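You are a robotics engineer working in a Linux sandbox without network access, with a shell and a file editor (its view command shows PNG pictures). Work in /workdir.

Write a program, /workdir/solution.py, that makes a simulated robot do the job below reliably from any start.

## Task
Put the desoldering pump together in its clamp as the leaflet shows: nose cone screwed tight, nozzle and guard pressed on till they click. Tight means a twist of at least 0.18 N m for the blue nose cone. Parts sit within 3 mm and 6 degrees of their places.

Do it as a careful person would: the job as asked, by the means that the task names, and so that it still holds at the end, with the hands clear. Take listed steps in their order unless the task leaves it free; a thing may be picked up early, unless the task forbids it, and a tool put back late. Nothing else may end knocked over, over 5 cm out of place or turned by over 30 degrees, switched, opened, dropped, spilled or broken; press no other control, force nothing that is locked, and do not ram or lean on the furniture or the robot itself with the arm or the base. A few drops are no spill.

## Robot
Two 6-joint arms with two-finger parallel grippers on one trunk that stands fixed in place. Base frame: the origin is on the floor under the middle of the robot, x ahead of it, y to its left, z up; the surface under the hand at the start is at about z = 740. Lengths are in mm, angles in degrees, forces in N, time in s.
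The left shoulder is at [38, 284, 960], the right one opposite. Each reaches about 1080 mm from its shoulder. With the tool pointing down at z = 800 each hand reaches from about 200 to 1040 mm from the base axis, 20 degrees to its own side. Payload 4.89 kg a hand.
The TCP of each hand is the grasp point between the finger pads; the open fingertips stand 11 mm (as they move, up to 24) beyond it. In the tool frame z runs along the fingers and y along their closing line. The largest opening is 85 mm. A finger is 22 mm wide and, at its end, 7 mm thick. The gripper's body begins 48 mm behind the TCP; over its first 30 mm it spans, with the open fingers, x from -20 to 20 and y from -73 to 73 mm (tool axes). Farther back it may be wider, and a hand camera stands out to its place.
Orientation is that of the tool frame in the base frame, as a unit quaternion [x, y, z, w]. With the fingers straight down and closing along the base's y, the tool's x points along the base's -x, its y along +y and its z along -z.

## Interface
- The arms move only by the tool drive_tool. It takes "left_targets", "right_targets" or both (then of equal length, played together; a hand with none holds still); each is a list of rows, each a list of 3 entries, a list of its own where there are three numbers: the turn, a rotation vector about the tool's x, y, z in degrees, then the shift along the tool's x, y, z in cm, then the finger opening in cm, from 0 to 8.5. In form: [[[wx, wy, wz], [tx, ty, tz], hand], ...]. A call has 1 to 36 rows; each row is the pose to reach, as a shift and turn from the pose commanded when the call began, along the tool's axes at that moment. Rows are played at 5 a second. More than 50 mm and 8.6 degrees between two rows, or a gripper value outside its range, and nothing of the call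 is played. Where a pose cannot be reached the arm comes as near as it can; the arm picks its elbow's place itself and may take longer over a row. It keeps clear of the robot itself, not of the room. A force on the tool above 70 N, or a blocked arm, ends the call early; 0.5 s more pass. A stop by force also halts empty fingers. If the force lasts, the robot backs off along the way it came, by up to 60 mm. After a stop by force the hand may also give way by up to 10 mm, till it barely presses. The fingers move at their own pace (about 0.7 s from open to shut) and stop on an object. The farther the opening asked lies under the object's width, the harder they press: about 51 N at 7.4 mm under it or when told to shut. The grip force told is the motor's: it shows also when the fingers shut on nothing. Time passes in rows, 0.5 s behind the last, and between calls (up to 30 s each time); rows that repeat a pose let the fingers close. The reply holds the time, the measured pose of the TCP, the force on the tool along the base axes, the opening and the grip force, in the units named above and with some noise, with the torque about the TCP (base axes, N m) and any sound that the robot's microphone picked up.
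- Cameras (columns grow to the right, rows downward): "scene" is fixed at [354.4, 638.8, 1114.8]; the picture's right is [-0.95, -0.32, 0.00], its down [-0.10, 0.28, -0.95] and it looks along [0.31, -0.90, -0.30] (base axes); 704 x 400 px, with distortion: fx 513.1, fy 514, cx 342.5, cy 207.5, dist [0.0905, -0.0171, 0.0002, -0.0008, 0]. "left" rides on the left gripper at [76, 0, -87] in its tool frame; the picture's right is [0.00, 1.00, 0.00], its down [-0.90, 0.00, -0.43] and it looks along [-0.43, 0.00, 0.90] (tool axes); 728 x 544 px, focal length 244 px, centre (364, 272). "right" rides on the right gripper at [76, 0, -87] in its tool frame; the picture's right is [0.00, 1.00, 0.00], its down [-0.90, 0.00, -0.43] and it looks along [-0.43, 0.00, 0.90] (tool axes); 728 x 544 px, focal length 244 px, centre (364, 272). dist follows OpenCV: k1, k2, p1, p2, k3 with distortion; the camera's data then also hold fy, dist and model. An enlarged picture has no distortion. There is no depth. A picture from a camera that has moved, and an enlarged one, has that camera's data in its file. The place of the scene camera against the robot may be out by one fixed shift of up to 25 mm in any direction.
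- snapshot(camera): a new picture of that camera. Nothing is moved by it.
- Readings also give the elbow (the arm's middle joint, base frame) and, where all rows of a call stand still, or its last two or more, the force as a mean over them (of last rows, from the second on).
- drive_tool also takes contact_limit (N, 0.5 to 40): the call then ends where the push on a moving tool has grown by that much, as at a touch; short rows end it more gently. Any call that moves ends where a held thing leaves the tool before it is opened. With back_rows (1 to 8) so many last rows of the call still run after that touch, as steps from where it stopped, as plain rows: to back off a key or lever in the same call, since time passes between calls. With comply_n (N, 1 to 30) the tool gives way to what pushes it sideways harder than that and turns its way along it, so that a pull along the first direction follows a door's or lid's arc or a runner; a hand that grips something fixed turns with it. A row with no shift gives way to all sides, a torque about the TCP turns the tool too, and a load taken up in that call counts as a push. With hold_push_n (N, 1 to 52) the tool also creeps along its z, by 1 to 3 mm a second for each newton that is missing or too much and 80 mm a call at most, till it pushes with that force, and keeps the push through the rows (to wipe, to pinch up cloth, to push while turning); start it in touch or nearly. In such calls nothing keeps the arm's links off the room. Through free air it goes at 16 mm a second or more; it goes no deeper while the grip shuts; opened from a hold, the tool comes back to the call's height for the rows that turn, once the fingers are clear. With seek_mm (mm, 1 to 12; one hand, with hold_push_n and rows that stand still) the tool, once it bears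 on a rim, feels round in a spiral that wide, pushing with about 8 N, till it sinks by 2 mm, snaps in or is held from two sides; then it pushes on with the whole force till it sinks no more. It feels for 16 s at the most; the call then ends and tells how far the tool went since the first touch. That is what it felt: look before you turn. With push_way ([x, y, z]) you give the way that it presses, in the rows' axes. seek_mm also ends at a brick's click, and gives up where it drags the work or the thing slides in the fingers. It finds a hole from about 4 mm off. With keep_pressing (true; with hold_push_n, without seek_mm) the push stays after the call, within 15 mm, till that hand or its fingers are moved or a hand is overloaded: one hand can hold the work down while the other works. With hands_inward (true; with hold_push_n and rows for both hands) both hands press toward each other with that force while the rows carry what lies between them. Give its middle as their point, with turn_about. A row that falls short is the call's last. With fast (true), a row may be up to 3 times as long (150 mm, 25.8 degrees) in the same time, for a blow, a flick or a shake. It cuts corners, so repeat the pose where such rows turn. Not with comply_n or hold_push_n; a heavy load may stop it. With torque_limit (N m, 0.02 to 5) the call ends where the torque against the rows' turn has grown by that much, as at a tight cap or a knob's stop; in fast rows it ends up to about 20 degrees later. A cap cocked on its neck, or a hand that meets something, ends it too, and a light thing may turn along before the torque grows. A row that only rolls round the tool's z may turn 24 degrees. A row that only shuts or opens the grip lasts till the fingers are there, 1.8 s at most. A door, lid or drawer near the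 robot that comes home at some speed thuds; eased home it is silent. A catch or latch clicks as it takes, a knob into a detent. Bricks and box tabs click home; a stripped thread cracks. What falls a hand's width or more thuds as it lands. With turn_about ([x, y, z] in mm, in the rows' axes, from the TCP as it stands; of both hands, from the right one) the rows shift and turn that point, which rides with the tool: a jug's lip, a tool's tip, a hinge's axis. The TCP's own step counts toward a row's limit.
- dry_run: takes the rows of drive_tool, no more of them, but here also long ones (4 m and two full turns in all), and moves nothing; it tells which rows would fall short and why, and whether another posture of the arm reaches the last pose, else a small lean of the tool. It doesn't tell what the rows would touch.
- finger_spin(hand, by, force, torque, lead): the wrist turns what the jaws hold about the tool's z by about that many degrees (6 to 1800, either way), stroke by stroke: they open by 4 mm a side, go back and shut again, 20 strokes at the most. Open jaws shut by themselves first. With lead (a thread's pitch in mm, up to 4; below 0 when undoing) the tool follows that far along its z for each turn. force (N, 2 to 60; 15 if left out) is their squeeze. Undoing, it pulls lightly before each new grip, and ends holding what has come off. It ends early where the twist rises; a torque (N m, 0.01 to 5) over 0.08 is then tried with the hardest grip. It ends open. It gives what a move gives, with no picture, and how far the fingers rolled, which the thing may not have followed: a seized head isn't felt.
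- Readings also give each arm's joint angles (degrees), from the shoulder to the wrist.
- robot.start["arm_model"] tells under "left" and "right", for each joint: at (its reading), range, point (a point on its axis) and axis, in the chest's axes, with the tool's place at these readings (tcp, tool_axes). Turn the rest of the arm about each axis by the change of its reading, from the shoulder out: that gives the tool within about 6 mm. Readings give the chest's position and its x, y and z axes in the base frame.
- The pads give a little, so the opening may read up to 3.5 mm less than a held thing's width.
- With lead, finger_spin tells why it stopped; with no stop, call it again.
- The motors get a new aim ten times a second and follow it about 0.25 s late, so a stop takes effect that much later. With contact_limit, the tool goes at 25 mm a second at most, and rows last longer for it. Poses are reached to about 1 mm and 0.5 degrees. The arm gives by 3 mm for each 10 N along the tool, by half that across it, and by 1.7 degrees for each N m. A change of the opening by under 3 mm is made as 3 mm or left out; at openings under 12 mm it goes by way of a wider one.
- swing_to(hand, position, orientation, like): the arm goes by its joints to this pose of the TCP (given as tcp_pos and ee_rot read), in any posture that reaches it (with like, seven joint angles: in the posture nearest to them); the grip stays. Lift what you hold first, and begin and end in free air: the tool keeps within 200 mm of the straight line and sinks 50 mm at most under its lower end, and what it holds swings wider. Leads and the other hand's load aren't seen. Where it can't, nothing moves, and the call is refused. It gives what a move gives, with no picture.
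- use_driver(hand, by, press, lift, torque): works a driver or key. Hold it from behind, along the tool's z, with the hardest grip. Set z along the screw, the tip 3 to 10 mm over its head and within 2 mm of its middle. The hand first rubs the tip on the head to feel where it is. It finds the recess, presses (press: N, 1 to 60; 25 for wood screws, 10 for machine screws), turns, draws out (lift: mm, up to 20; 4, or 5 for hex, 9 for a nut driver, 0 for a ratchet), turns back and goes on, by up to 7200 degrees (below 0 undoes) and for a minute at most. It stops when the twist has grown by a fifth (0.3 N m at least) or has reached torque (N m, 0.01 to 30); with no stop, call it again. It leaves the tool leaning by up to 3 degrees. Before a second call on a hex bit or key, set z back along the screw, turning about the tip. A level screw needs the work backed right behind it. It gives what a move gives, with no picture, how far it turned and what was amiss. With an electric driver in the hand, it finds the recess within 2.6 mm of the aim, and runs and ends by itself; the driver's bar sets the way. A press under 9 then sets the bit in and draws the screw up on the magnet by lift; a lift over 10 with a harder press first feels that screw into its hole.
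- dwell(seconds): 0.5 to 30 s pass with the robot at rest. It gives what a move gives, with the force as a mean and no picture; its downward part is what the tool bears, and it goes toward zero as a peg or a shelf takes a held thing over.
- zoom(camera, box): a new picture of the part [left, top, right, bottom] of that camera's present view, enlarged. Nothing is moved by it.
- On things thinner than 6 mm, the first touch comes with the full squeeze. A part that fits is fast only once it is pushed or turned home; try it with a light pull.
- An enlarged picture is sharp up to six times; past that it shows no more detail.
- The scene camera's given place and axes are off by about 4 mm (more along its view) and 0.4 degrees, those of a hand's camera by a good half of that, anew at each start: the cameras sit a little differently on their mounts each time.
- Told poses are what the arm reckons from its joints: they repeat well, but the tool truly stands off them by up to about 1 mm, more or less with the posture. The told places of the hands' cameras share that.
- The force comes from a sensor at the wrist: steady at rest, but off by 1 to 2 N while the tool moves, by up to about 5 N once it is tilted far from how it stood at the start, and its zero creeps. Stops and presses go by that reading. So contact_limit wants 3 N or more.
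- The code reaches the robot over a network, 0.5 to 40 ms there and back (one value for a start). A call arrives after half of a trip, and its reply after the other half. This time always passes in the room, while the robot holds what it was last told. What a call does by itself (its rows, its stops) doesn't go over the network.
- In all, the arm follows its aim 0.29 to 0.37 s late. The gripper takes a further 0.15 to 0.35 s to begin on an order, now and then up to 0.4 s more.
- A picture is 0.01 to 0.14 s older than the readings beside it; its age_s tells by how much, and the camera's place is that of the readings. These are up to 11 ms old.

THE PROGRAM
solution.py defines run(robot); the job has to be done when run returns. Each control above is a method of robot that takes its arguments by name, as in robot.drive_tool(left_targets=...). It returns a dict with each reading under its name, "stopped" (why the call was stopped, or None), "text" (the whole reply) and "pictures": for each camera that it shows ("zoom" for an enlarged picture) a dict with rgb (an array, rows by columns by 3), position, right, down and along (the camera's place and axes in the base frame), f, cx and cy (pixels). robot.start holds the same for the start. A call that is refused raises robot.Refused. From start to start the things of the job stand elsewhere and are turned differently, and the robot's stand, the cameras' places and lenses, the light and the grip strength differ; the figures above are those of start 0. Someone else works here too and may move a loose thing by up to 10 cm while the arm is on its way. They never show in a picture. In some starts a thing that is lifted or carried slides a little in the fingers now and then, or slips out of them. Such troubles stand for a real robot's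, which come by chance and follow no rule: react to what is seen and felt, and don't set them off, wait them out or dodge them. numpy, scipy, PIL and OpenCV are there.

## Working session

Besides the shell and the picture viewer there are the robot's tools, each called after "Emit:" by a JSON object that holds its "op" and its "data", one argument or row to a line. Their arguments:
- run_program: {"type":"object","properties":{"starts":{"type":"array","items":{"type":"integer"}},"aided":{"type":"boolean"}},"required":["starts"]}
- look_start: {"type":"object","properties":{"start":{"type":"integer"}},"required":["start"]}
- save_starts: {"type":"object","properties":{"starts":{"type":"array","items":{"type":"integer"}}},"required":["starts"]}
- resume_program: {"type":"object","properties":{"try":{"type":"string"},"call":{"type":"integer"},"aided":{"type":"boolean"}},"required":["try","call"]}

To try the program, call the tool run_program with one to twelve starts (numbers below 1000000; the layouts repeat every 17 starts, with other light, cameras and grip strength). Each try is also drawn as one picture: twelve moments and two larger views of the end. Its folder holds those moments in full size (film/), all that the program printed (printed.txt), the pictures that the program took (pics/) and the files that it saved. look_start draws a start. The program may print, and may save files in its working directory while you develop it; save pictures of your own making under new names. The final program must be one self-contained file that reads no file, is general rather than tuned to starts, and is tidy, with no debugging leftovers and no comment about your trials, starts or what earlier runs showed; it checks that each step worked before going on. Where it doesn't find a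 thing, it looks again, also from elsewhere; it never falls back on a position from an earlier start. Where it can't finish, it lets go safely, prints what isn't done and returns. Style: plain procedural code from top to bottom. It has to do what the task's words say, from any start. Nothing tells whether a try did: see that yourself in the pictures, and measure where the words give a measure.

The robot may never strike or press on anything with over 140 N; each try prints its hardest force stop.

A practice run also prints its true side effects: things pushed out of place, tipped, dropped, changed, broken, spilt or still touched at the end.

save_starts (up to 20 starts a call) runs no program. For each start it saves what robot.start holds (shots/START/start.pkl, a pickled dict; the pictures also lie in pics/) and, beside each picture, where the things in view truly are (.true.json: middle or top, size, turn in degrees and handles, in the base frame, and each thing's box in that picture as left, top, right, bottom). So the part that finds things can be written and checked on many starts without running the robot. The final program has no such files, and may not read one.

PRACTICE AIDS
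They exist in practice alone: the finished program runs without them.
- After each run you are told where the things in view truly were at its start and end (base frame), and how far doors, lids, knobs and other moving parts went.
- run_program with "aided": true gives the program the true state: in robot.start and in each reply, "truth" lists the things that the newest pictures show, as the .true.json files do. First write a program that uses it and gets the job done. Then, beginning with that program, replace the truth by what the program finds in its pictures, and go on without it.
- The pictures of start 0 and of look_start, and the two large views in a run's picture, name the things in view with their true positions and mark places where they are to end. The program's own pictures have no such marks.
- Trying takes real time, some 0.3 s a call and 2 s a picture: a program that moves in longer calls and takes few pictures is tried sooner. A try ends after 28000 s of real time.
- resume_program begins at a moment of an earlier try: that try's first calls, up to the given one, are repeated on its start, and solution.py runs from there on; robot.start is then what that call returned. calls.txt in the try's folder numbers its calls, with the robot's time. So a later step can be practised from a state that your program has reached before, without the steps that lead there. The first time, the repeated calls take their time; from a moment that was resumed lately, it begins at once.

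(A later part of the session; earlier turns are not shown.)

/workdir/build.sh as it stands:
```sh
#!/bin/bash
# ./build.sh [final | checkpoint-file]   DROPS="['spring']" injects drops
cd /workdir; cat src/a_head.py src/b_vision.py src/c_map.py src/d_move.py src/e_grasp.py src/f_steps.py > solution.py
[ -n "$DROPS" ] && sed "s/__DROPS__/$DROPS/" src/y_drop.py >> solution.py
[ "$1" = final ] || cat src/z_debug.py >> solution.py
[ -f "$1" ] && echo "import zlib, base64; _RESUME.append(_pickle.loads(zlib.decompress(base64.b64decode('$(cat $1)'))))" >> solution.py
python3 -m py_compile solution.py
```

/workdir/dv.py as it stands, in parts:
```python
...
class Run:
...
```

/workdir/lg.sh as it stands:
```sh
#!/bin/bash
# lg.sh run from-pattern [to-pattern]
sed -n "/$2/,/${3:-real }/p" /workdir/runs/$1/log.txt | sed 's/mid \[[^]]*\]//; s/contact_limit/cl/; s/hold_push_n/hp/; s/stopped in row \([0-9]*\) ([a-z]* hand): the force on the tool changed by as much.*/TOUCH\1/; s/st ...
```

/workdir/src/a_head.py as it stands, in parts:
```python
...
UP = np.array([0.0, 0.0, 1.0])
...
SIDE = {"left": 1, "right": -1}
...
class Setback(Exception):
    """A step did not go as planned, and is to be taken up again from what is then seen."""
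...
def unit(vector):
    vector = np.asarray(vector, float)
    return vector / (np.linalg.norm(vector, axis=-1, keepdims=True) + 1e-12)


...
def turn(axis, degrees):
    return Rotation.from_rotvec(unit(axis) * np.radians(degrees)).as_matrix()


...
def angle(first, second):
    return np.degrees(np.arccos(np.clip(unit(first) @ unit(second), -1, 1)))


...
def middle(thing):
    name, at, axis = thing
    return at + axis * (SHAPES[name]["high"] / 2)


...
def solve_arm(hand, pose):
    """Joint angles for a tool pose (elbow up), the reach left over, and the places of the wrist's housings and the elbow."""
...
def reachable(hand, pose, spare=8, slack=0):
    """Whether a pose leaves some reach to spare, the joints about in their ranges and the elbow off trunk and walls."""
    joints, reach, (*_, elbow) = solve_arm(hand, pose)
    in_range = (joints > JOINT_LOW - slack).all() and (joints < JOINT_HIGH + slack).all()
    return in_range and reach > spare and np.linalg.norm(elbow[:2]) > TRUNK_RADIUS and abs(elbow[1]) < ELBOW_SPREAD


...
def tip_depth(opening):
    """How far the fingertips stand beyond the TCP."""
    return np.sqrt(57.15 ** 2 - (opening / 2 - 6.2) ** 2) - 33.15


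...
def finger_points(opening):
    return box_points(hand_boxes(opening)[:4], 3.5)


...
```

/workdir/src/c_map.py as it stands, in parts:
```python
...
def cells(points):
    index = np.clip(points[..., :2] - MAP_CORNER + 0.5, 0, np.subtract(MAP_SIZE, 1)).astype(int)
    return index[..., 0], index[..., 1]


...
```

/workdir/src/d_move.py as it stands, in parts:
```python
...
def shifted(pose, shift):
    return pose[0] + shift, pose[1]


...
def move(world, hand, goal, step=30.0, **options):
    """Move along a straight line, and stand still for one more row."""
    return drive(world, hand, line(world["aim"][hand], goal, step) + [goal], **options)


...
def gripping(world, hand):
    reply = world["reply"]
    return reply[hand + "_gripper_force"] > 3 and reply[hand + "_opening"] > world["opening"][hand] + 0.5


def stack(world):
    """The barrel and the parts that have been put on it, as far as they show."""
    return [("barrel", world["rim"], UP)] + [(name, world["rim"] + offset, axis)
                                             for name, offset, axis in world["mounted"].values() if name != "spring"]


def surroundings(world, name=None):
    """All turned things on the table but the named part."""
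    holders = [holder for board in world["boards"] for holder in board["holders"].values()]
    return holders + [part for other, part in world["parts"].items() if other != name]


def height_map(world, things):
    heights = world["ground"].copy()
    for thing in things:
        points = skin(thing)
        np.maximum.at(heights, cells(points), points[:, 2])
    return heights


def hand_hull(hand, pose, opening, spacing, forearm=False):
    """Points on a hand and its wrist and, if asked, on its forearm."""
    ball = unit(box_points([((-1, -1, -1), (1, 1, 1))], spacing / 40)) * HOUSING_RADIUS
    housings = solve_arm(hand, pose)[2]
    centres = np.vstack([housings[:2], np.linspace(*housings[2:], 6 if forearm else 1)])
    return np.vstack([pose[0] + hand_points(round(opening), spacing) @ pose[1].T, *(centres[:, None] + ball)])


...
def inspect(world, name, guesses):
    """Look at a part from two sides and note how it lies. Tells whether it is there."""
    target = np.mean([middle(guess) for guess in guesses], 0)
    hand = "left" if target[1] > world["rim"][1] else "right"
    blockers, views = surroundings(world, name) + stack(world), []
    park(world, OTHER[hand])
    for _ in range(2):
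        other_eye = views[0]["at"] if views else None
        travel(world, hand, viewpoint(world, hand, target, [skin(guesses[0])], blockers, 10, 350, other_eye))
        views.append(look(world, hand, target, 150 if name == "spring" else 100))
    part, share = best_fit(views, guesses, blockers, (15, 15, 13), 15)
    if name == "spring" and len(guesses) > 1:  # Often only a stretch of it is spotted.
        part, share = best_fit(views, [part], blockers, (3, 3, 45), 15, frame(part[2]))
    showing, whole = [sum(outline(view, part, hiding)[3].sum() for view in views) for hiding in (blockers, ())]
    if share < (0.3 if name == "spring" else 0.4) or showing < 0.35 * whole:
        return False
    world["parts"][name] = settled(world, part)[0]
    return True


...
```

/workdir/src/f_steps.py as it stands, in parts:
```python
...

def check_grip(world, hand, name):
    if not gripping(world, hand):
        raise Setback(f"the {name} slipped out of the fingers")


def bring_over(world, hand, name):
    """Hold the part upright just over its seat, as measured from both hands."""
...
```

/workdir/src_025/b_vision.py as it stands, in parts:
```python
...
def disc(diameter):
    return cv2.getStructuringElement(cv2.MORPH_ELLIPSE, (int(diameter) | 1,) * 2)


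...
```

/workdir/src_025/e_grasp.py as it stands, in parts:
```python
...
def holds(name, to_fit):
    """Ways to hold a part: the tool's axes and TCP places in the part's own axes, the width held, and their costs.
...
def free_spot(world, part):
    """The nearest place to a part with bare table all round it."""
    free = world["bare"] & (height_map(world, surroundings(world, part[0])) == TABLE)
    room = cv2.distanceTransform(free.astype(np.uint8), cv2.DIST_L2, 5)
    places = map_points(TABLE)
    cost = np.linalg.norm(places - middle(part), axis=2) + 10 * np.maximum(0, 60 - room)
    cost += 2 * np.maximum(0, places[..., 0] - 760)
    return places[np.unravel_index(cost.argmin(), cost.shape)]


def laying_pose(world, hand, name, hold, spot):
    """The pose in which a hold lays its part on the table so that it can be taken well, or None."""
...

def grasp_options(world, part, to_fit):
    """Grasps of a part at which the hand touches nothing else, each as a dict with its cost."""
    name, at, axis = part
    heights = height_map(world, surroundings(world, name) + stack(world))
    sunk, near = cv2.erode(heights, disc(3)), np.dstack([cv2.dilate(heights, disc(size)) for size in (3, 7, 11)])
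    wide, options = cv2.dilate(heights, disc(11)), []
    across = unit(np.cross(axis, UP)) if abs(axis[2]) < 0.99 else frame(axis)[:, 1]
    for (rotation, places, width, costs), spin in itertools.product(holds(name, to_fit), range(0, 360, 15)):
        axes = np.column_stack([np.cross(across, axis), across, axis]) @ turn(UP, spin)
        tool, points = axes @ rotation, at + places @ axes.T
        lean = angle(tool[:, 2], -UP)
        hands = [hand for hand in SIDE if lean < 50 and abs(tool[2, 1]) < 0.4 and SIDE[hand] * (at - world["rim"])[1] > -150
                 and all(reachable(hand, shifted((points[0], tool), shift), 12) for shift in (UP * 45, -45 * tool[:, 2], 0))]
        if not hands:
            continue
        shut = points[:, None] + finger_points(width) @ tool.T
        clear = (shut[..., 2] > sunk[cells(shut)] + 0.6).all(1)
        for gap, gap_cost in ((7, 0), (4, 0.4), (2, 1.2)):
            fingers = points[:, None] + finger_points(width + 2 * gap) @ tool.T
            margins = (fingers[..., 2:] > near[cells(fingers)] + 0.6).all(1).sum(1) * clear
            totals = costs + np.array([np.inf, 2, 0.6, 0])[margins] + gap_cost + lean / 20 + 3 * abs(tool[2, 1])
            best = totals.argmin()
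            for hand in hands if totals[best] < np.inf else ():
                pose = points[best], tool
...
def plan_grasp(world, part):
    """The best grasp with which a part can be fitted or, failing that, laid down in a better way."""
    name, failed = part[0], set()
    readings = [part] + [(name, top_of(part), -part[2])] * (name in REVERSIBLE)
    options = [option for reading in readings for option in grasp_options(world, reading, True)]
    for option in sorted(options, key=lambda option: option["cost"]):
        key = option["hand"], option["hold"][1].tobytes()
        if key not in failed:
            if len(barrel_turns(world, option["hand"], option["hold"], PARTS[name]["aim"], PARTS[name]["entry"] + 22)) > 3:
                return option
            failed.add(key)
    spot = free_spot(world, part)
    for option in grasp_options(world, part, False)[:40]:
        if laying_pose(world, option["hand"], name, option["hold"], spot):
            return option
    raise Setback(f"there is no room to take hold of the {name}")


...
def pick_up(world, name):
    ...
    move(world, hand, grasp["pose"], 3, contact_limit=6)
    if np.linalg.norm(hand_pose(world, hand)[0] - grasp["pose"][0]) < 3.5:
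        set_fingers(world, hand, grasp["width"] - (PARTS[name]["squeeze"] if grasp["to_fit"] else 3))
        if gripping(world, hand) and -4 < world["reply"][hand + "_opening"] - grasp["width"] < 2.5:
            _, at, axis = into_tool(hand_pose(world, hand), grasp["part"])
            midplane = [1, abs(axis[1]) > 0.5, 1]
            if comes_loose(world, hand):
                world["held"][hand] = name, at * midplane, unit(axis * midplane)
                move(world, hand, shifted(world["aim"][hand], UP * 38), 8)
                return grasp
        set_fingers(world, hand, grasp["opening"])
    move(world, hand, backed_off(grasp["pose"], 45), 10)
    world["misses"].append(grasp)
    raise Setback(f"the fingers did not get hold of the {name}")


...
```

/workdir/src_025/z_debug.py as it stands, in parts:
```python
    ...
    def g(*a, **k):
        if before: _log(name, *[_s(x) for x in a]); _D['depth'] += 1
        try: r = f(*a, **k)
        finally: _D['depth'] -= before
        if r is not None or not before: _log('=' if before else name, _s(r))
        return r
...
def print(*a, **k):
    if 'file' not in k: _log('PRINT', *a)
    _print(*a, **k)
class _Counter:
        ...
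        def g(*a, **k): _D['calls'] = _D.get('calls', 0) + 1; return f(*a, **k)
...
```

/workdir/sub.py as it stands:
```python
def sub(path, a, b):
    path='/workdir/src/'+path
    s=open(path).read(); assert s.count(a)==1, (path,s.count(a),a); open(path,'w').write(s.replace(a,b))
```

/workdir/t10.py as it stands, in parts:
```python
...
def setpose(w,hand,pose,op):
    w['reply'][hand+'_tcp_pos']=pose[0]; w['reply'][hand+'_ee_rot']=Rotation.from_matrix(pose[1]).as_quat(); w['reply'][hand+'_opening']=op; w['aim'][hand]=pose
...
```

View /workdir/v/m.png

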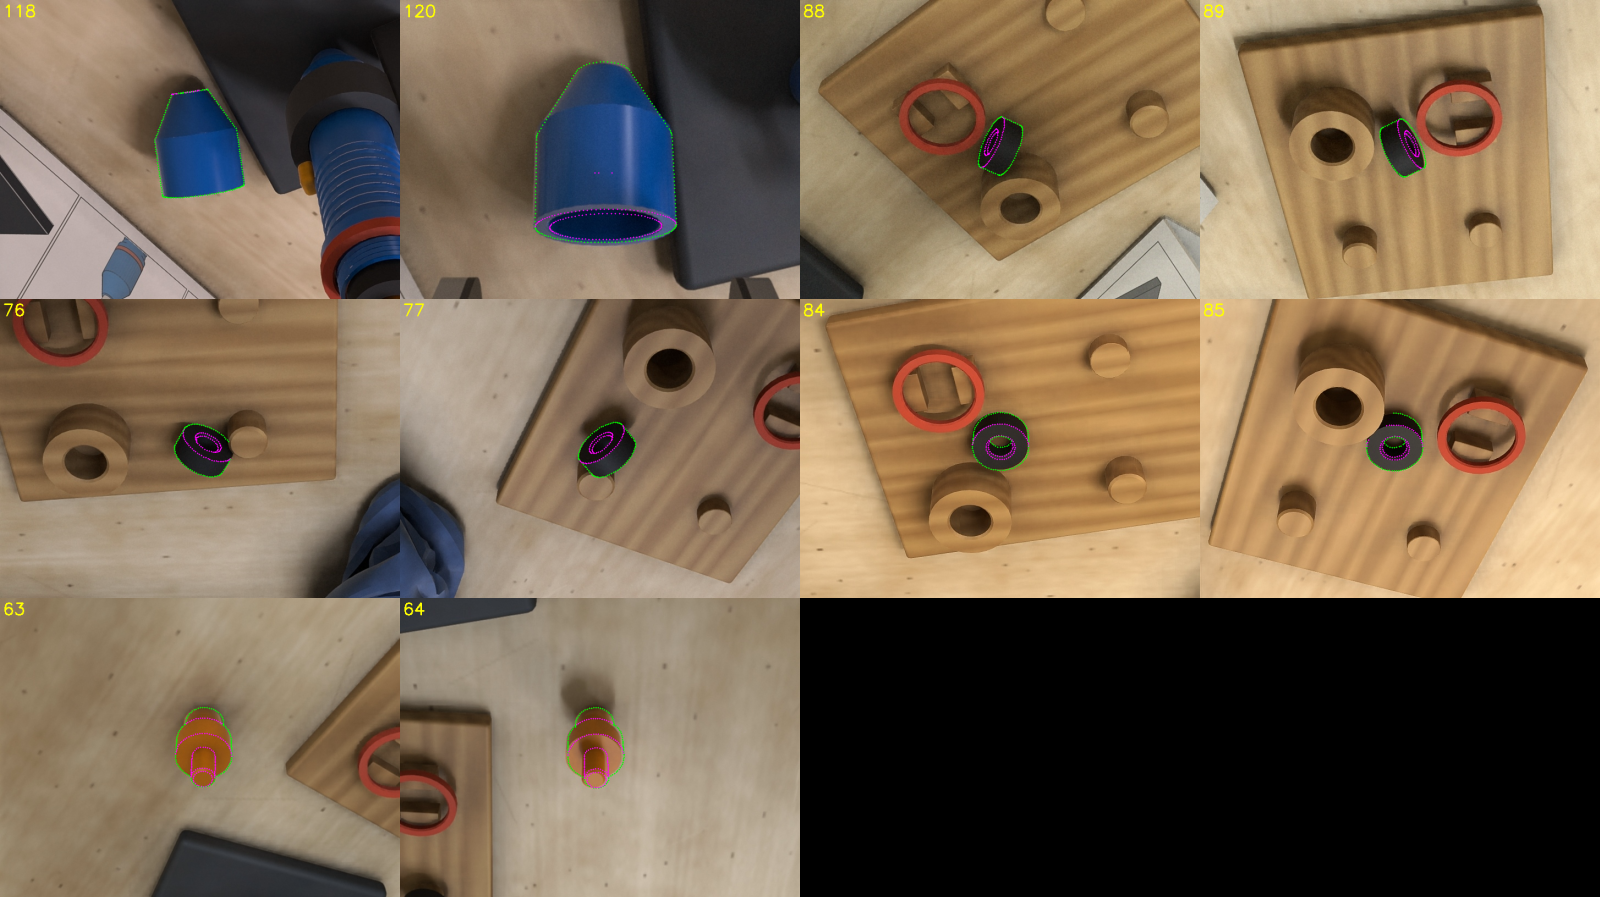

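```bash
cd /workdir && cat > t29.py <<'E'
from t10 import *
import time
for d,name in (('85','nose cone'),('86','seal'),('88','seal'),('89','seal')):
    r=Run('026_start'+d); w=r.world; w['reply']={}
    for h in SIDE: setpose(w,h,w['aim'][h],w['opening'][h])
    part=w['parts'][name]; print(d,part)
    for fit in (True,False):
        o=grasp_options(w,part,fit); print(fit,len(o),[(x['hand'],round(x['cost'],1),x['width'],x['opening'],round(angle(x['pose'][1][:,2],-UP))) for x in o[:6]])
    t=time.time()
    try: g=plan_grasp(w,part); print('plan',g['hand'],g['cost'],g['to_fit'],g['width'],g['opening'],g['pose'][0],round(angle(g['pose'][1][:,2],-UP)),time.time()-t)
    except Setback as e: print(e)
E
python3 t29.py; for x in 86 88 97; do echo == $x;  W=170 ./lg.sh 026_start$x "DROPPED spring" "STEP fit_part piston" | grep -v "drive . 3 \|watch\|survey" | head -48; done
```

```text
85 ('nose cone', array([710.09, -40.06, 767.7 ]), array([-0.5 , -0.73, -0.46]))
True 0 []
False 0 []
there is no room to take hold of the nose cone
86 ('seal', array([656.63, 159.01, 762.12]), array([ 0.96,  0.28, -0.01]))
True 0 []
False 5 [('left', np.float64(5.0), np.float64(9.0), np.float64(13.0), 1), ('left', np.float64(5.7), np.float64(9.0), np.float64(13.0), 15), ('left', np.float64(5.8), np.float64(9.0), np.float64(13.0), 15), ('left', np.float64(7.7), np.float64(9.0), np.float64(13.0), 30), ('left', np.float64(7.8), np.float64(9.0), np.float64(13.0), 30)]
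there is no room to take hold of the seal
88 ('seal', array([701.19, 208.91, 762.03]), array([ 0.9 , -0.43, -0.  ]))
True 0 []
False 9 [('left', np.float64(2.6), np.float64(9.0), np.float64(23.0), 0), ('left', np.float64(3.8), np.float64(9.0), np.float64(13.0), 0), ('left', np.float64(4.3), np.float64(9.0), np.float64(17.0), 0), ('left', np.float64(4.6), np.float64(9.0), np.float64(23.0), 15), ('left', np.float64(5.1), np.float64(9.0), np.float64(17.0), 15), ('left', np.float64(5.8), np.float64(9.0), np.float64(13.0), 15)]
there is no room to take hold of the seal
89 ('seal', array([711.86,  80.08, 750.  ]), array([0., 0., 1.]))
True 0 []
False 0 []
there is no room to take hold of the seal
== 86
 181.2 DROPPED spring from [668.3 68.6 870.3]
 183.1 PRINT spring: injected drop
 191.4 inspect spring [1]
 203.1 fit [37, 38] <spring [696. 212.1 750. ] tilt 0.0 hd 0> sup 0.00 moved [0. 0. 0.]
 203.1 inspect spring [19]
 215.4 fit [39, 40] <spring [678.3 88.8 744.8] tilt 3.6 hd -47> sup 0.18 moved 
 215.4 fit [39, 40] <spring [678.7 88.4 749.2] tilt 3.7 hd -48> sup 0.19 moved [ 0.4 -0.5 4.3]
 223.9 inspect spring [19]
 234.5 fit [43, 44] <spring [671.2 62.7 747.8] tilt 2.8 hd 116> sup 0.66 moved 
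 234.5 fit [43, 44] <spring [671.4 62.3 748.5] tilt 3.4 hd 117> sup 0.66 moved [ 0.2 -0.4 0.7]
 234.5 pick_up spring
 234.5 plan_grasp grasp(left cost 1.5 fit True at [670.2 64.8 852.5] lean 0 pitch 0 hold [ 0. 0. 104.1] open 36)
 242.1 fit [45] <spring [666.5 68.6 748.4] tilt 0.0 hd 61> sup 0.68 moved [-3.7 3.8 -0. ]
 242.1 plan_grasp grasp(left cost 0.7 fit True at [670.2 64.8 852.5] lean 0 pitch 0 hold [ 0. 0. 104.1] open 36)
 248.2 drive l 13 [670.3, 64.4, 852.7] off [ 0.1 -0.4 0.2] F [0.0, 0.4, 0.0] Tz 0.01 op 36.0 0.0 {'cl': 6} 
 251.9 drive l 6 [670.4, 64.5, 859.7] off [ 0.1 -0.1 0.1] F [-0.2, 0.2, -0.6] Tz 0.0 op 21.2 16.8 {'cl': 7} 
 253.8 set_on left spring
 260.6 fit [46, 47] <spring [630.8 -14.8 899. ] tilt 3.1 hd 147> sup 0.73 moved [ 0.2 0.8 -5.9]
 260.6 fit [46, 47] <spring [630.6 -15.1 904.6] tilt 2.5 hd 151> sup 0.56 moved [ 0. 0.5 -0.3]
 264.9 drive l 12 [634.7, -20.6, 998.4] off [-0.5 -0.2 9.3] F [0.3, 0.1, 0.2] Tz 0.01 op 21.2 16.4 {'cl': 4} TOUCH6
 264.9 PRINT spring: the spring did not go in
 272.8 set_on left spring
 282.5 fit [50, 51] <spring [629. -13.6 902.3] tilt 2.8 hd -41> sup 0.53 moved [-1.6 2.2 -3.2]
 282.5 fit [50, 51] <spring [629.2 -13.8 905. ] tilt 2.5 hd -40> sup 0.49 moved [-1.4 2. -0.4]
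 287.0 drive l 11 [633.2, -19.1, 998.7] off [ 0.2 -0. 8.9] F [-0.1, 0.4, 1.0] Tz 0.03 op 21.2 16.4 {'cl': 4} TOUCH6
 287.0 PRINT spring: the spring did not go in
 294.1 set_on left spring
 304.7 fit [54, 55] <spring [631.4 -17.2 903.5] tilt 1.5 hd 155> sup 0.71 moved [ 0.9 -1. -0.9]
 304.7 fit [54, 55] <spring [631.5 -17.3 904.1] tilt 1.8 hd 150> sup 0.71 moved [ 1. -1.1 -0.3]
 309.3 drive l 11 [634.7, -19.8, 998.5] off [0.2 0.1 8.5] F [0.0, 0.3, 0.4] Tz 0.01 op 21.2 16.0 {'cl': 4} TOUCH7
 309.3 PRINT spring: the spring did not go in
 317.2 lay_down left
 325.7 drive l 7 [531.8, 163.1, 859.7] off [-0.2 0.1 0.2] F [-0.3, 0.1, 0.0] Tz -0.01 op 21.2 15.8 {'cl': 5} 
 328.2 drive l 11 [531.8, 163.0, 852.5] off [-0.2 0. 4. ] F [-0.3, 0.1, 0.8] Tz 0.0 op 21.2 16.6 {'cl': 4} TOUCH10
 337.1 inspect spring [1]
 348.9 fit [60, 61] <spring [696. 212.1 750. ] tilt 0.0 hd 0> sup 0.00 moved [0. 0. 0.]
 348.9 inspect spring [19]
 359.5 fit [62, 63] <spring [527.9 166.3 740.3] tilt 0.4 hd 147> sup 0.80 moved 
 359.5 fit [62, 63] <spring [527.9 166.3 740.3] tilt 0.4 hd 147> sup 0.80 moved [-0. 0. -0.]
 359.5 pick_up spring
 359.5 plan_grasp grasp(left cost 1.5 fit True at [527.6 166.5 844.1] lean 0 pitch 0 hold [ 0. 0. 104.1] open 36)
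 367.1 fit [64] <spring [533.9 164.6 740. ] tilt 0.0 hd 87> sup 0.62 moved [ 6.2 -1.9 -0. ]
 367.1 plan_grasp grasp(left cost 0.7 fit True at [527.6 166.5 844.1] lean 0 pitch 0 hold [ 0. 0. 104.1] open 36)
 372.9 drive l 13 [527.7, 166.1, 843.8] off [ 0.1 -0.4 -0.3] F [-0.2, 0.1, 0.0] Tz 0.0 op 35.2 0.0 {'cl': 6} 
 376.6 drive l 6 [527.5, 166.2, 850.7] off [-0.2 -0.1 -0.3] F [0.1, -0.1, -0.4] Tz -0.02 op 22.0 16.6 {'cl': 7} 
 378.5 set_on left spring
 385.8 fit [65, 66] <spring [630.3 -15.8 905.3] tilt 0.4 hd 1> sup 0.64 moved [-0.7 0.3 0.5]
 385.8 fit [65, 66] <spring [630.2 -15.8 905.1] tilt 0.5 hd -8> sup 0.63 moved [-0.7 0.3 0.4]
== 88
 171.4 DROPPED spring from [695.8 92.7 855. ]
 173.3 PRINT spring: injected drop
 181.7 inspect spring [1]
 193.2 fit [37, 38] <spring [700.2 227.1 750. ] tilt 0.0 hd 0> sup 0.00 moved [0. 0. 0.]
 193.2 inspect spring [19]
 205.8 fit [39, 40] <spring [697.1 92.7 739.3] tilt 1.5 hd 132> sup 0.78 moved 
 205.8 fit [39, 40] <spring [697.1 92.8 739.2] tilt 1.5 hd 132> sup 0.78 moved [-0. 0. -0.1]
 205.8 pick_up spring
 205.8 plan_grasp grasp(left cost 1.5 fit True at [696.3 93.7 844.1] lean 0 pitch 0 hold [ 0. 0. 104.1] open 36)
 213.8 fit [41] <spring [695.6 93.9 740. ] tilt 0.0 hd -134> sup 0.74 moved [-0.7 0.2 -0. ]
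 213.8 plan_grasp grasp(left cost 0.7 fit True at [696.3 93.7 844.1] lean 0 pitch 0 hold [ 0. 0. 104.1] open 36)
 220.2 drive l 13 [696.3, 93.9, 844.3] off [0. 0.2 0.2] F [-0.2, -0.2, 0.5] Tz 0.0 op 35.1 0.0 {'cl': 6} 
 224.1 drive l 6 [696.1, 93.8, 850.8] off [-0.2 0. -0.4] F [-0.1, -0.1, -0.3] Tz -0.01 op 21.3 16.9 {'cl': 7} 
 225.6 drive l 6 [696.1, 93.9, 889.3] off [-0.1 0.1 0.2] F [-0.5, -0.1, 0.3] Tz -0.03 op 17.7 0.1 {} stopped in row 6 (left hand): the held thing left the tool; the comma
 225.6 set_on left spring
 228.1 PRINT spring: the spring slipped out of the fingers
 236.9 look_at_seat left spring
 247.3 fit [44, 45] <spring [661.3 -12.4 811.9] tilt 0.6 hd -41> sup 0.10 moved 
 247.3 fit [44, 45] <spring [662.5 -6.7 895.7] tilt 5.5 hd -37> sup 0.12 moved 
 247.3 PRINT spring: the spring is not on the barrel
 254.8 inspect spring [1]
 266.3 fit [48, 49] <spring [700.2 227.1 750. ] tilt 0.0 hd 0> sup 0.00 moved [0. 0. 0.]
 266.3 inspect spring [19]
 278.8 fit [50, 51] <spring [697.2 93.5 739. ] tilt 1.8 hd 130> sup 0.80 moved 
 278.8 fit [50, 51] <spring [697.2 93.5 738.8] tilt 1.8 hd 130> sup 0.80 moved [-0. 0. -0.1]
 278.8 pick_up spring
 278.8 plan_grasp grasp(left cost 1.5 fit True at [696.2 94.6 844.1] lean 0 pitch 0 hold [ 0. 0. 104.1] open 36)
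 286.8 fit [52] <spring [695.7 94.7 740. ] tilt 0.0 hd -131> sup 0.75 moved [-0.6 0.1 -0. ]
 286.8 plan_grasp grasp(left cost 0.7 fit True at [696.2 94.6 844.1] lean 0 pitch 0 hold [ 0. 0. 104.1] open 36)
 293.2 drive l 13 [696.4, 94.7, 844.4] off [0.2 0.1 0.3] F [-0.4, 0.0, 0.4] Tz 0.0 op 35.9 0.0 {'cl': 6} 
 297.0 drive l 6 [696.5, 94.5, 851.3] off [ 0.2 -0.2 0.1] F [-0.3, -0.4, -0.1] Tz 0.0 op 21.3 16.5 {'cl': 7} 
 298.9 set_on left spring
 305.9 fit [53, 54] <spring [662.5 -12.8 902.5] tilt 0.6 hd -48> sup 0.66 moved [ 0.5 0.5 -2.1]
 305.9 fit [53, 54] <spring [662.5 -12.7 903.4] tilt 0.4 hd -50> sup 0.65 moved [ 0.5 0.6 -1.2]
 311.7 drive l 12 [662.1, -14.2, 984.4] off [-0.1 0.2 -0.1] F [-0.3, -0.3, 0.4] Tz 0.02 op 20.7 16.8 {'cl': 4} 
 318.2 drive l 29 [661.9, -14.4, 915.1] off [-0.3 -0. -0.4] F [-0.2, -0.4, 0.6] Tz 0.01 op 20.7 16.2 {'cl': 4} 
 322.3 look_at_seat left spring
 324.1 fit [56, 57] <spring [662. -14.2 824.9] tilt 2.4 hd 12> sup 0.04 moved 
 324.1 STEP fit_part piston after call 150
== 97
 185.1 DROPPED spring from [690.6 8.1 870.6]
 186.8 PRINT spring: injected drop
 195.4 inspect spring [1]
 206.8 fit [39, 40] <spring [741.4 151.9 750. ] tilt 0.0 hd 0> sup 0.00 moved [0. 0. 0.]
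 206.8 inspect spring [19]
 218.1 fit [41, 42] <spring [699.6 6. 748.7] tilt 89.4 hd 6> sup 0.53 moved 
 218.1 fit [41, 42] <spring [699.6 6. 748.7] tilt 89.4 hd 6> sup 0.53 moved [-0. -0. 0.]
 218.1 pick_up spring
 218.1 plan_grasp grasp(left cost 2.3 fit False at [738.3 9.7 765.6] lean 1 pitch 90 hold [-14.8 0. 39. ] open 30)
 225.1 fit [43] <spring [698.8 4.1 750.4] tilt 89.5 hd 7> sup 0.59 moved [-0.8 -1.9 -0. ]
 225.1 plan_grasp grasp(left cost 1.3 fit False at [738.8 8.9 767.6] lean 1 pitch 90 hold [-16.8 0. 40.5] open 30)
 231.1 drive l 13 [738.5, 9.4, 767.4] off [-0.3 0.5 -0.2] F [-0.3, 0.4, 0.2] Tz 0.05 op 30.0 0.0 {'cl': 6} 
 234.7 drive l 6 [738.5, 9.4, 774.4] off [-0.2 0.2 -0.1] F [0.2, 0.7, -0.8] Tz 0.01 op 22.0 17.4 {'cl': 7} 
 236.7 lay_down left
 241.1 drive l 7 [746.9, -23.5, 775.1] off [ 0.2 -0.4 0.1] F [-0.1, 0.8, -0.1] Tz 0.04 op 22.0 16.6 {'cl': 5} 
 243.6 drive l 11 [746.9, -23.4, 767.8] off [ 0.2 -0.3 3.8] F [-0.4, 0.5, 0.7] Tz 0.04 op 22.0 16.9 {'cl': 4} TOUCH10
 253.2 inspect spring [1]
 264.7 fit [46, 47] <spring [741.4 151.9 750. ] tilt 0.0 hd 0> sup 0.00 moved [0. 0. 0.]
 264.7 inspect spring [19]
 275.8 fit [48, 49] <spring [715.8 -0.6 749.7] tilt 91.0 hd -32> sup 0.52 moved 
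 275.8 fit [48, 49] <spring [715.8 -0.6 749.6] tilt 91.0 hd -32> sup 0.52 moved [ 0. 0. -0.]
 275.8 pick_up spring
 275.8 plan_grasp grasp(left cost 0.9 fit False at [755.3 -25.7 768. ] lean 1 pitch 90 hold [-16.8 0. 46.5] open 36)
 283.0 fit [50] <spring [714.3 -0.7 752. ] tilt 91.0 hd -32> sup 0.52 moved [-1.6 -0.1 -0. ]
 283.0 plan_grasp grasp(left cost 0.1 fit False at [754.1 -25.3 768. ] lean 1 pitch 90 hold [-16.8 0. 46.5] open 36)
 289.4 drive l 13 [754.4, -24.8, 767.9] off [ 0.3 0.5 -0.1] F [0.5, 0.3, -0.1] Tz 0.05 op 35.1 0.1 {'cl': 6} 
 293.0 drive l 6 [754.0, -24.9, 774.4] off [-0.2 0.2 -0.6] F [0.1, 0.2, -0.2] Tz 0.01 op 22.0 17.7 {'cl': 7} 
 294.9 lay_down left
 298.3 drive l 7 [753.2, -27.2, 774.8] off [ 0.2 -0.7 -0.2] F [-0.4, 0.8, -0.5] Tz 0.06 op 22.0 18.2 {'cl': 5} 
 300.8 drive l 11 [753.7, -26.6, 767.9] off [ 0.7 -0.1 3.9] F [0.0, 0.2, 0.7] Tz 0.04 op 22.0 17.4 {'cl': 4} TOUCH10
 310.3 inspect spring [1]
 321.9 fit [53, 54] <spring [741.4 151.9 750. ] tilt 0.0 hd 0> sup 0.00 moved [0. 0. 0.]
 321.9 inspect spring [19]
 332.8 fit [55, 56] <spring [716.9 -0. 749.2] tilt 90.8 hd -33> sup 0.59 moved 
 332.8 fit [55, 56] <spring [716.8 -0. 749.3] tilt 90.9 hd -33> sup 0.59 moved [-0.1 -0. 0.1]
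 332.8 pick_up spring
 332.8 plan_grasp grasp(left cost 0.9 fit False at [756.2 -25.2 767.9] lean 1 pitch 90 hold [-16.8 0. 46.5] open 36)
 340.1 fit [57] <spring [715.4 0.1 751.8] tilt 90.9 hd -32> sup 0.55 moved [-1.4 0.1 -0. ]
 340.1 plan_grasp grasp(left cost 0.1 fit False at [755. -24.8 767.9] lean 1 pitch 90 hold [-16.8 0. 46.5] open 36)
 346.5 drive l 13 [755.2, -24.9, 768.3] off [ 0.2 -0.1 0.4] F [1.0, 1.1, -0.1] Tz 0.04 op 35.1 0.1 {'cl': 6} 
 350.8 drive l 6 [755.1, -24.9, 775.4] off [-0. -0.1 0.3] F [0.1, 0.1, -0.4] Tz 0.03 op 22.0 17.8 {'cl': 7} 
 352.7 lay_down left
 356.3 drive l 7 [758.7, -66.7, 775.9] off [-0.4 -0. 0.3] F [-0.2, 0.6, 0.1] Tz 0.03 op 22.0 17.6 {'cl': 5} 
 358.8 drive l 11 [759.2, -67.0, 768.2] off [ 0.1 -0.3 3.6] F [0.2, 0.0, 1.1] Tz 0.03 op 22.0 17.7 {'cl': 4} TOUCH10
 368.8 PRINT spring: the spring does not come to lie well
 372.3 inspect spring [1]
 383.9 fit [62, 63] <spring [741.4 151.9 750. ] tilt 0.0 hd 0> sup 0.00 moved [0. 0. 0.]
 383.9 inspect spring [19]
```

```bash
cd /workdir && python3 - <<'E'
from sub import sub
sub('d_move.py','if share < (0.3 if name == "spring" else 0.4) or showing < 0.35 * whole:','if share < 0.3 or showing < 0.35 * whole:')
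sub('e_grasp.py','''    cost = np.linalg.norm(places - middle(part), axis=2) + 10 * np.maximum(0, 60 - room)
    cost += 2 * np.maximum(0, places[..., 0] - 760)
''','''    cost = np.linalg.norm(places - middle(part), axis=2) + 10 * np.maximum(0, 90 - room)
    cost += 3 * np.maximum(0, abs(places[..., 0] - 610) - 140)
''')
sub('e_grasp.py','''def grasp_options(world, part, to_fit):
    """Grasps of a part at which the hand touches nothing else, each as a dict with its cost."""''','''def grasp_options(world, part, to_fit, step):
    """Grasps of a part, in steps round its axis, at which the hand touches nothing else. Each is a dict with its cost."""''')
sub('e_grasp.py','itertools.product(holds(name, to_fit), range(0, 360, 15)):','itertools.product(holds(name, to_fit), range(0, 360, step)):')
sub('e_grasp.py','''    """The best grasp with which a part can be fitted or, failing that, laid down in a better way."""''','''    """The best grasp with which a part can be fitted or, failing that, laid down in a better way or place."""''')
sub('e_grasp.py','grasp_options(world, reading, True)]','grasp_options(world, reading, True, 15)]')
sub('e_grasp.py','''    spot = free_spot(world, part)
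    for option in grasp_options(world, part, False)[:40]:
        if laying_pose(world, option["hand"], name, option["hold"], spot):
            return option
    raise Setback(f"there is no room to take hold of the {name}")
''','''    spot, options = free_spot(world, part), grasp_options(world, part, False, 15) or grasp_options(world, part, False, 4)
    if not options:
        del world["parts"][name]
        raise Setback(f"there is no room to take hold of the {name}")
    turning = (option for option in options[:40] if laying_pose(world, option["hand"], name, option["hold"], spot))
    return next(turning, options[0])
''')
E
sed -i 's/grasp_options(w,part,fit)/grasp_options(w,part,fit,4)/' t29.py; python3 t29.py
```

```text
85 ('nose cone', array([710.09, -40.06, 767.7 ]), array([-0.5 , -0.73, -0.46]))
True 0 []
False 0 []
there is no room to take hold of the nose cone
86 ('seal', array([656.63, 159.01, 762.12]), array([ 0.96,  0.28, -0.01]))
True 0 []
False 15 [('left', np.float64(5.0), np.float64(9.0), np.float64(13.0), 1), ('left', np.float64(5.2), np.float64(9.0), np.float64(13.0), 4), ('left', np.float64(5.2), np.float64(9.0), np.float64(13.0), 4), ('left', np.float64(5.4), np.float64(9.0), np.float64(13.0), 8), ('left', np.float64(5.4), np.float64(9.0), np.float64(13.0), 8), ('left', np.float64(5.6), np.float64(9.0), np.float64(13.0), 12)]
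plan left 5.016052035485181 False 9.0 13.0 [659.49 166.1  779.03] 1 1.403501033782959
88 ('seal', array([701.19, 208.91, 762.03]), array([ 0.9 , -0.43, -0.  ]))
True 6 [('left', np.float64(7.2), 24.0, 32.0, 4), ('left', np.float64(7.4), 24.0, 32.0, 8), ('left', np.float64(8.0), 24.0, 28.0, 4), ('left', np.float64(8.2), 24.0, 28.0, 8), ('left', np.float64(8.4), 24.0, 28.0, 12), ('left', np.float64(8.8), 24.0, 28.0, 16)]
False 44 [('left', np.float64(2.6), np.float64(9.0), np.float64(23.0), 0), ('left', np.float64(3.2), np.float64(9.0), np.float64(23.0), 4), ('left', np.float64(3.8), np.float64(9.0), np.float64(13.0), 0), ('left', np.float64(4.1), np.float64(9.0), np.float64(23.0), 4), ('left', np.float64(4.1), np.float64(9.0), np.float64(23.0), 8), ('left', np.float64(4.3), np.float64(9.0), np.float64(17.0), 0)]
plan left 2.6074167598378155 False 9.0 23.0 [702.08 200.18 778.99] 0 1.3330111503601074
89 ('seal', array([711.86,  80.08, 750.  ]), array([0., 0., 1.]))
True 0 []
False 0 []
there is no room to take hold of the seal
```

```bash
cd /workdir && python3 - <<'E'
from sub import sub
sub('e_grasp.py','''def grasp_options(world, part, to_fit, step):
    """Grasps of a part, in steps round its axis, at which the hand touches nothing else. Each is a dict with its cost."""
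    name, at, axis = part
    heights = height_map(world, surroundings(world, name) + stack(world))
''','''def grasp_options(world, part, to_fit, tight=False):
    """Grasps of a part at which the hand touches nothing else, each as a dict with its cost.

    For a tight place they are sought in finer steps and with hardly any room to spare.
    """
    name, at, axis = part
    heights = cv2.erode(height_map(world, surroundings(world, name) + stack(world)), disc(3 if tight else 1))
''')
sub('e_grasp.py','range(0, 360, step)):','range(0, 360, 4 if tight else 15)):')
sub('e_grasp.py','grasp_options(world, reading, True, 15)]','grasp_options(world, reading, True)]')
sub('e_grasp.py','''    spot, options = free_spot(world, part), grasp_options(world, part, False, 15) or grasp_options(world, part, False, 4)
''','''    options = grasp_options(world, part, False) or grasp_options(world, part, False, tight=True)
''')
sub('e_grasp.py','''    turning = (option''','''    spot = free_spot(world, part)
    turning = (option''')
sub('e_grasp.py','''        hands = [hand for hand in SIDE if lean < 50 and abs(tool[2, 1]) < 0.4 and SIDE[hand] * (at - world["rim"])[1] > -150
                 and all(reachable(hand, shifted((points[0], tool), shift), 12) for shift in (UP * 45, -45 * tool[:, 2], 0))]
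        if not hands:
            continue
''','''        if lean > 50 or abs(tool[2, 1]) > (0.6 if tight else 0.4):
            continue
        ends = [shifted((points[0], tool), shift) for shift in (UP * 45, -45 * tool[:, 2], 0)]
        hands = [hand for hand in SIDE if SIDE[hand] * (at - world["rim"])[1] > -150
                 and all(reachable(hand, end, 12) for end in ends)]
''')
E
sed -i 's/grasp_options(w,part,fit,4)/grasp_options(w,part,fit,True)/' t29.py; python3 t29.py | sed 's/np.float64//g'
```

```text
85 ('nose cone', array([710.09, -40.06, 767.7 ]), array([-0.5 , -0.73, -0.46]))
True 0 []
False 0 []
there is no room to take hold of the nose cone
86 ('seal', array([656.63, 159.01, 762.12]), array([ 0.96,  0.28, -0.01]))
True 0 []
False 21 [('left', (3.6), (9.0), (13.0), 1), ('left', (3.8), (9.0), (13.0), 4), ('left', (4.2), (9.0), (17.0), 1), ('left', (4.4), (9.0), (17.0), 4), ('left', (5.1), (9.0), (13.0), 4), ('left', (5.2), (9.0), (13.0), 8)]
plan left 5.016052035485181 False 9.0 13.0 [659.49 166.1  779.03] 1 1.4410674571990967
88 ('seal', array([701.19, 208.91, 762.03]), array([ 0.9 , -0.43, -0.  ]))
True 12 [('left', (6.6), 24.0, 32.0, 4), ('left', (7.0), 24.0, 32.0, 0), ('left', (7.4), 24.0, 32.0, 8), ('left', (7.6), 24.0, 28.0, 12), ('left', (7.6), 24.0, 32.0, 12), ('left', (7.7), 24.0, 32.0, 13)]
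False 69 [('left', (2.6), (9.0), (23.0), 0), ('left', (2.8), (9.0), (23.0), 4), ('left', (3.0), (9.0), (17.0), 0), ('left', (3.2), (9.0), (17.0), 4), ('left', (3.4), (9.0), (23.0), 8), ('left', (3.8), (9.0), (13.0), 0)]
plan left 2.6074167598378155 False 9.0 23.0 [702.08 200.18 778.99] 0 1.655928134918213
89 ('seal', array([711.86,  80.08, 750.  ]), array([0., 0., 1.]))
True 2 [('left', (6.2), 24.0, 28.0, 0), ('left', (6.3), 24.0, 28.0, 0)]
False 2 [('left', (6.2), 24.0, 28.0, 0), ('left', (6.3), 24.0, 28.0, 0)]
plan left 6.218100768450792 False 24.0 28.0 [712.55  89.05 774.6 ] 0 17.025925636291504
```

```bash
cd /workdir && cat > t30.py <<'E'
from t10 import *
r=Run('026_start85'); w=r.world; w['reply']={}
for h in SIDE: setpose(w,h,w['aim'][h],w['opening'][h])
name,at,axis=part=w['parts']['nose cone']
heights = cv2.erode(height_map(w, surroundings(w, name) + stack(w)), disc(3))
sunk, near = cv2.erode(heights, disc(3)), np.dstack([cv2.dilate(heights, disc(size)) for size in (3, 7, 11)]); wide=cv2.dilate(heights, disc(11))
across = unit(np.cross(axis, UP))
rotation,places,width,costs=holds(name,False)[-1]
for spin in range(0,360,8):
    axes = np.column_stack([np.cross(across, axis), across, axis]) @ turn(UP, spin)
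    tool, points = axes @ rotation, at + places @ axes.T
    lean = angle(tool[:, 2], -UP)
    if lean>50: continue
    fingers = points[:, None] + finger_points(width + 4) @ tool.T
    m=(fingers[..., 2:] - near[cells(fingers)]).min(1)[:,0]; b=m.argmax()
    out=[]
    for hand in SIDE:
        pose=points[b],tool
        hull = hand_hull(hand, pose, width + 4, 14); hull = hull[(hull - pose[0]) @ tool[:, 2] < tip_depth(width) - 38]
        swept = np.vstack([hull - back * tool[:, 2] for back in (0, 15, 30, 45)]); c=swept[:, 2] - wide[cells(swept)]
        out.append((hand,reachable(hand,pose,12),round(c.min()),swept[c.argmin()].round(),solve_arm(hand,pose)[0].round()))
    print(spin,round(lean),m.max().round(1),*out)
E
python3 t30.py | sed 's/np.//g; s/array//g'
```

```text
144 44 -4.7 ('left', False_, -1023, ([ 840., -271.,  977.]), ([  34.,   87.,    0.,   48.,  112., -163.])) ('right', True_, -1023, ([ 840., -271.,  977.]), ([   5.,   51.,   80.,  114.,   48., -156.]))
152 39 -4.6 ('left', False_, -15, ([ 811., -123.,  794.]), ([  35.,   86.,    0.,   55.,  114., -166.])) ('right', True_, -15, ([ 811., -123.,  794.]), ([   6.,   48.,   86.,  127.,   52., -149.]))
160 34 -3.4 ('left', True_, 14, ([ 802., -127.,  810.]), ([  35.,   74.,   25.,   76.,  116., -169.])) ('right', True_, 14, ([ 802., -127.,  810.]), ([   7.,   46.,   91.,  139.,   56., -143.]))
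168 30 -2.3 ('left', False_, 22, ([ 682., -137.,  762.]), ([  35.,   66.,   43.,   95.,  117., -173.])) ('right', True_, 22, ([ 682., -137.,  762.]), ([   9.,   44.,   95.,  150.,   62., -137.]))
176 28 -0.5 ('left', False_, 4, ([673., -69., 820.]), ([  36.,   60.,   56.,  111.,  117., -176.])) ('right', True_, 4, ([673., -69., 820.]), ([  11.,   43.,   99.,  160.,   68., -132.]))
184 28 0.1 ('left', False_, -31, ([663., -82., 785.]), ([ 36.,  57.,  65., 126., 118., 180.])) ('right', True_, -31, ([663., -82., 785.]), ([  13.,   43.,  101.,  169.,   75., -128.]))
192 30 -0.3 ('left', False_, -57, ([642., -45., 843.]), ([ 36.,  55.,  73., 141., 117., 175.])) ('right', True_, -57, ([642., -45., 843.]), ([  16.,   44.,  103.,  176.,   83., -125.]))
200 34 -0.6 ('left', False_, -71, ([628., -45., 830.]), ([ 35.,  54.,  80., 156., 116., 171.])) ('right', True_, -71, ([628., -45., 830.]), ([  19.,   45.,  105.,  183.,   91., -122.]))
208 39 -2.9 ('left', True_, -80, ([650., -58., 799.]), ([ 35.,  54.,  85., 170., 114., 167.])) ('right', True_, -80, ([650., -58., 799.]), ([  22.,   47.,  104.,  190.,   99., -120.]))
216 44 -6.3 ('left', True_, -96, ([643., -52., 797.]), ([ 34.,  56.,  89., 184., 112., 163.])) ('right', True_, -96, ([643., -52., 797.]), ([  25.,   51.,  103.,  195.,  108., -119.]))
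```

```bash
cd /workdir && python3 - <<'E'
from sub import sub
s='''def check_grip(world, hand, name):
    if not gripping(world, hand):
        raise Setback(f"the {name} slipped out of the fingers")


'''
sub('f_steps.py',s,'')
sub('d_move.py','def stack(world):',s+'def stack(world):')
sub('e_grasp.py','''                move(world, hand, shifted(world["aim"][hand], UP * 38), 8)
''','''                move(world, hand, shifted(world["aim"][hand], UP * 38), 8)
                check_grip(world, hand, name)
''')
E
python3 dv.py 026_start86 3 0.7 46 50 54 47 51 55; W=200 ./lg.sh 026_start86 " 253.8 " " 317.2 "
```

```text
 253.8 set_on left spring
 260.6 watch [46, 47] rim [630.6 -16.2 887. ] moved [ 0.2 -0.3 0. ] sup 0.60
 260.6 fit [46, 47] <spring [630.8 -14.8 899. ] tilt 3.1 hd 147> sup 0.73 moved [ 0.2 0.8 -5.9]
 260.6 fit [46, 47] <spring [630.6 -15.1 904.6] tilt 2.5 hd 151> sup 0.56 moved [ 0. 0.5 -0.3]
 264.9 drive l 12 [634.7, -20.6, 998.4] off [-0.5 -0.2 9.3] F [0.3, 0.1, 0.2] Tz 0.01 op 21.2 16.4 {'cl': 4} TOUCH6
 264.9 PRINT spring: the spring did not go in
 272.8 survey rim [630.6 -16.2 887. ] boards [(1, array([ 662.5, -183. ]), 268), (0, array([662., 181.]), 263)] known ['piston', 'seal', 'gasket', 'nose cone', 'nozzle', 'guard']
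 272.8 set_on left spring
 282.5 watch [50, 51] rim [630.8 -16. 887. ] moved [0.2 0.2 0. ] sup 0.75
 282.5 fit [50, 51] <spring [629. -13.6 902.3] tilt 2.8 hd -41> sup 0.53 moved [-1.6 2.2 -3.2]
 282.5 fit [50, 51] <spring [629.2 -13.8 905. ] tilt 2.5 hd -40> sup 0.49 moved [-1.4 2. -0.4]
 287.0 drive l 11 [633.2, -19.1, 998.7] off [ 0.2 -0. 8.9] F [-0.1, 0.4, 1.0] Tz 0.03 op 21.2 16.4 {'cl': 4} TOUCH6
 287.0 PRINT spring: the spring did not go in
 294.1 survey rim [630.8 -16. 887. ] boards [(1, array([ 662.5, -183. ]), 268), (0, array([662., 181.]), 263)] known ['piston', 'seal', 'gasket', 'nose cone', 'nozzle', 'guard']
 294.1 set_on left spring
 304.7 watch [54, 55] rim [630.7 -16.2 887. ] moved [-0. -0.3 0. ] sup 0.71
 304.7 fit [54, 55] <spring [631.4 -17.2 903.5] tilt 1.5 hd 155> sup 0.71 moved [ 0.9 -1. -0.9]
 304.7 fit [54, 55] <spring [631.5 -17.3 904.1] tilt 1.8 hd 150> sup 0.71 moved [ 1. -1.1 -0.3]
 309.3 drive l 11 [634.7, -19.8, 998.5] off [0.2 0.1 8.5] F [0.0, 0.3, 0.4] Tz 0.01 op 21.2 16.0 {'cl': 4} TOUCH7
 309.3 PRINT spring: the spring did not go in
```

View /workdir/v/m.png

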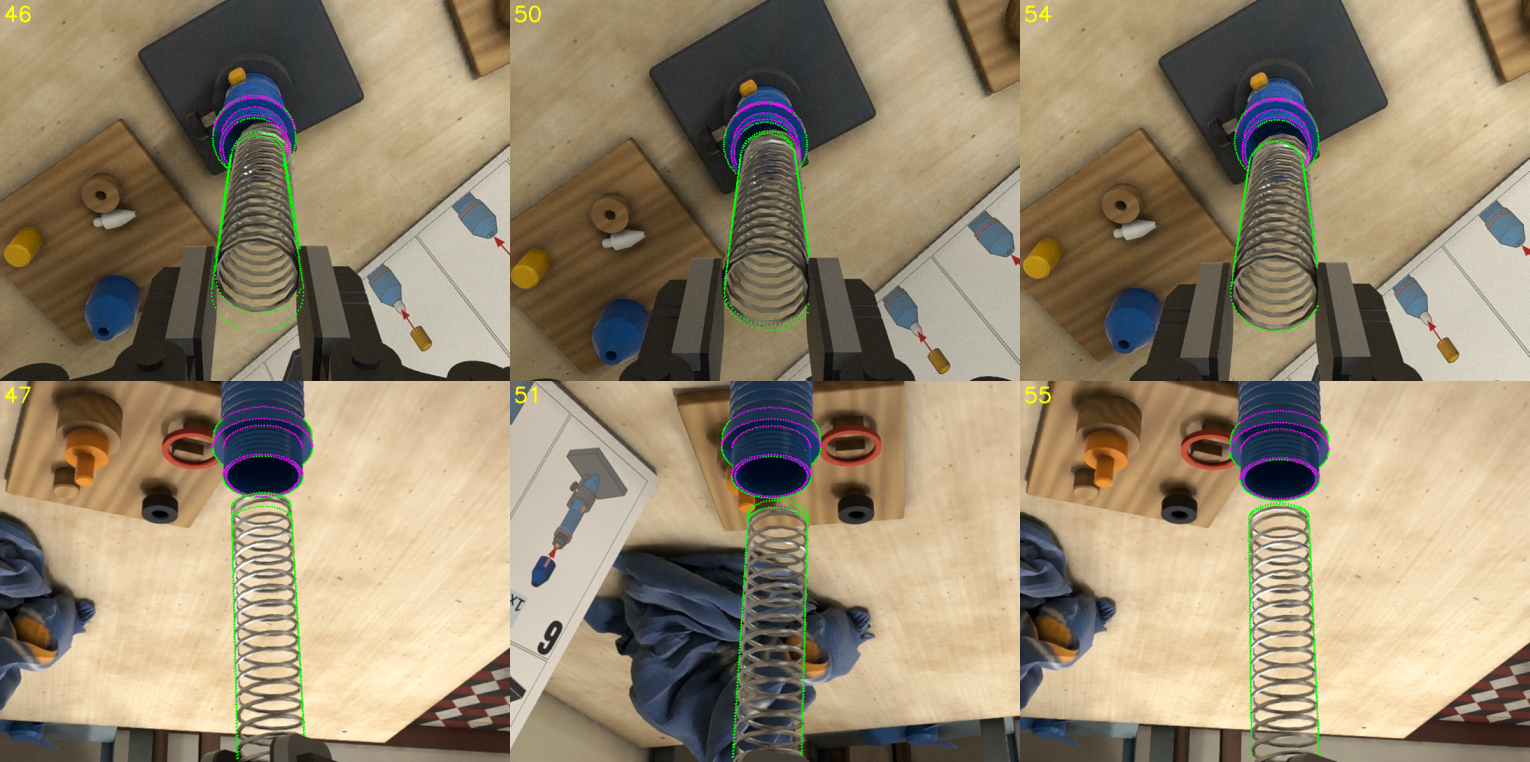

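```bash
cd /workdir && DROPS="list(PARTS)" ./build.sh && grep -c DROPS solution.py
```

```text
4
```

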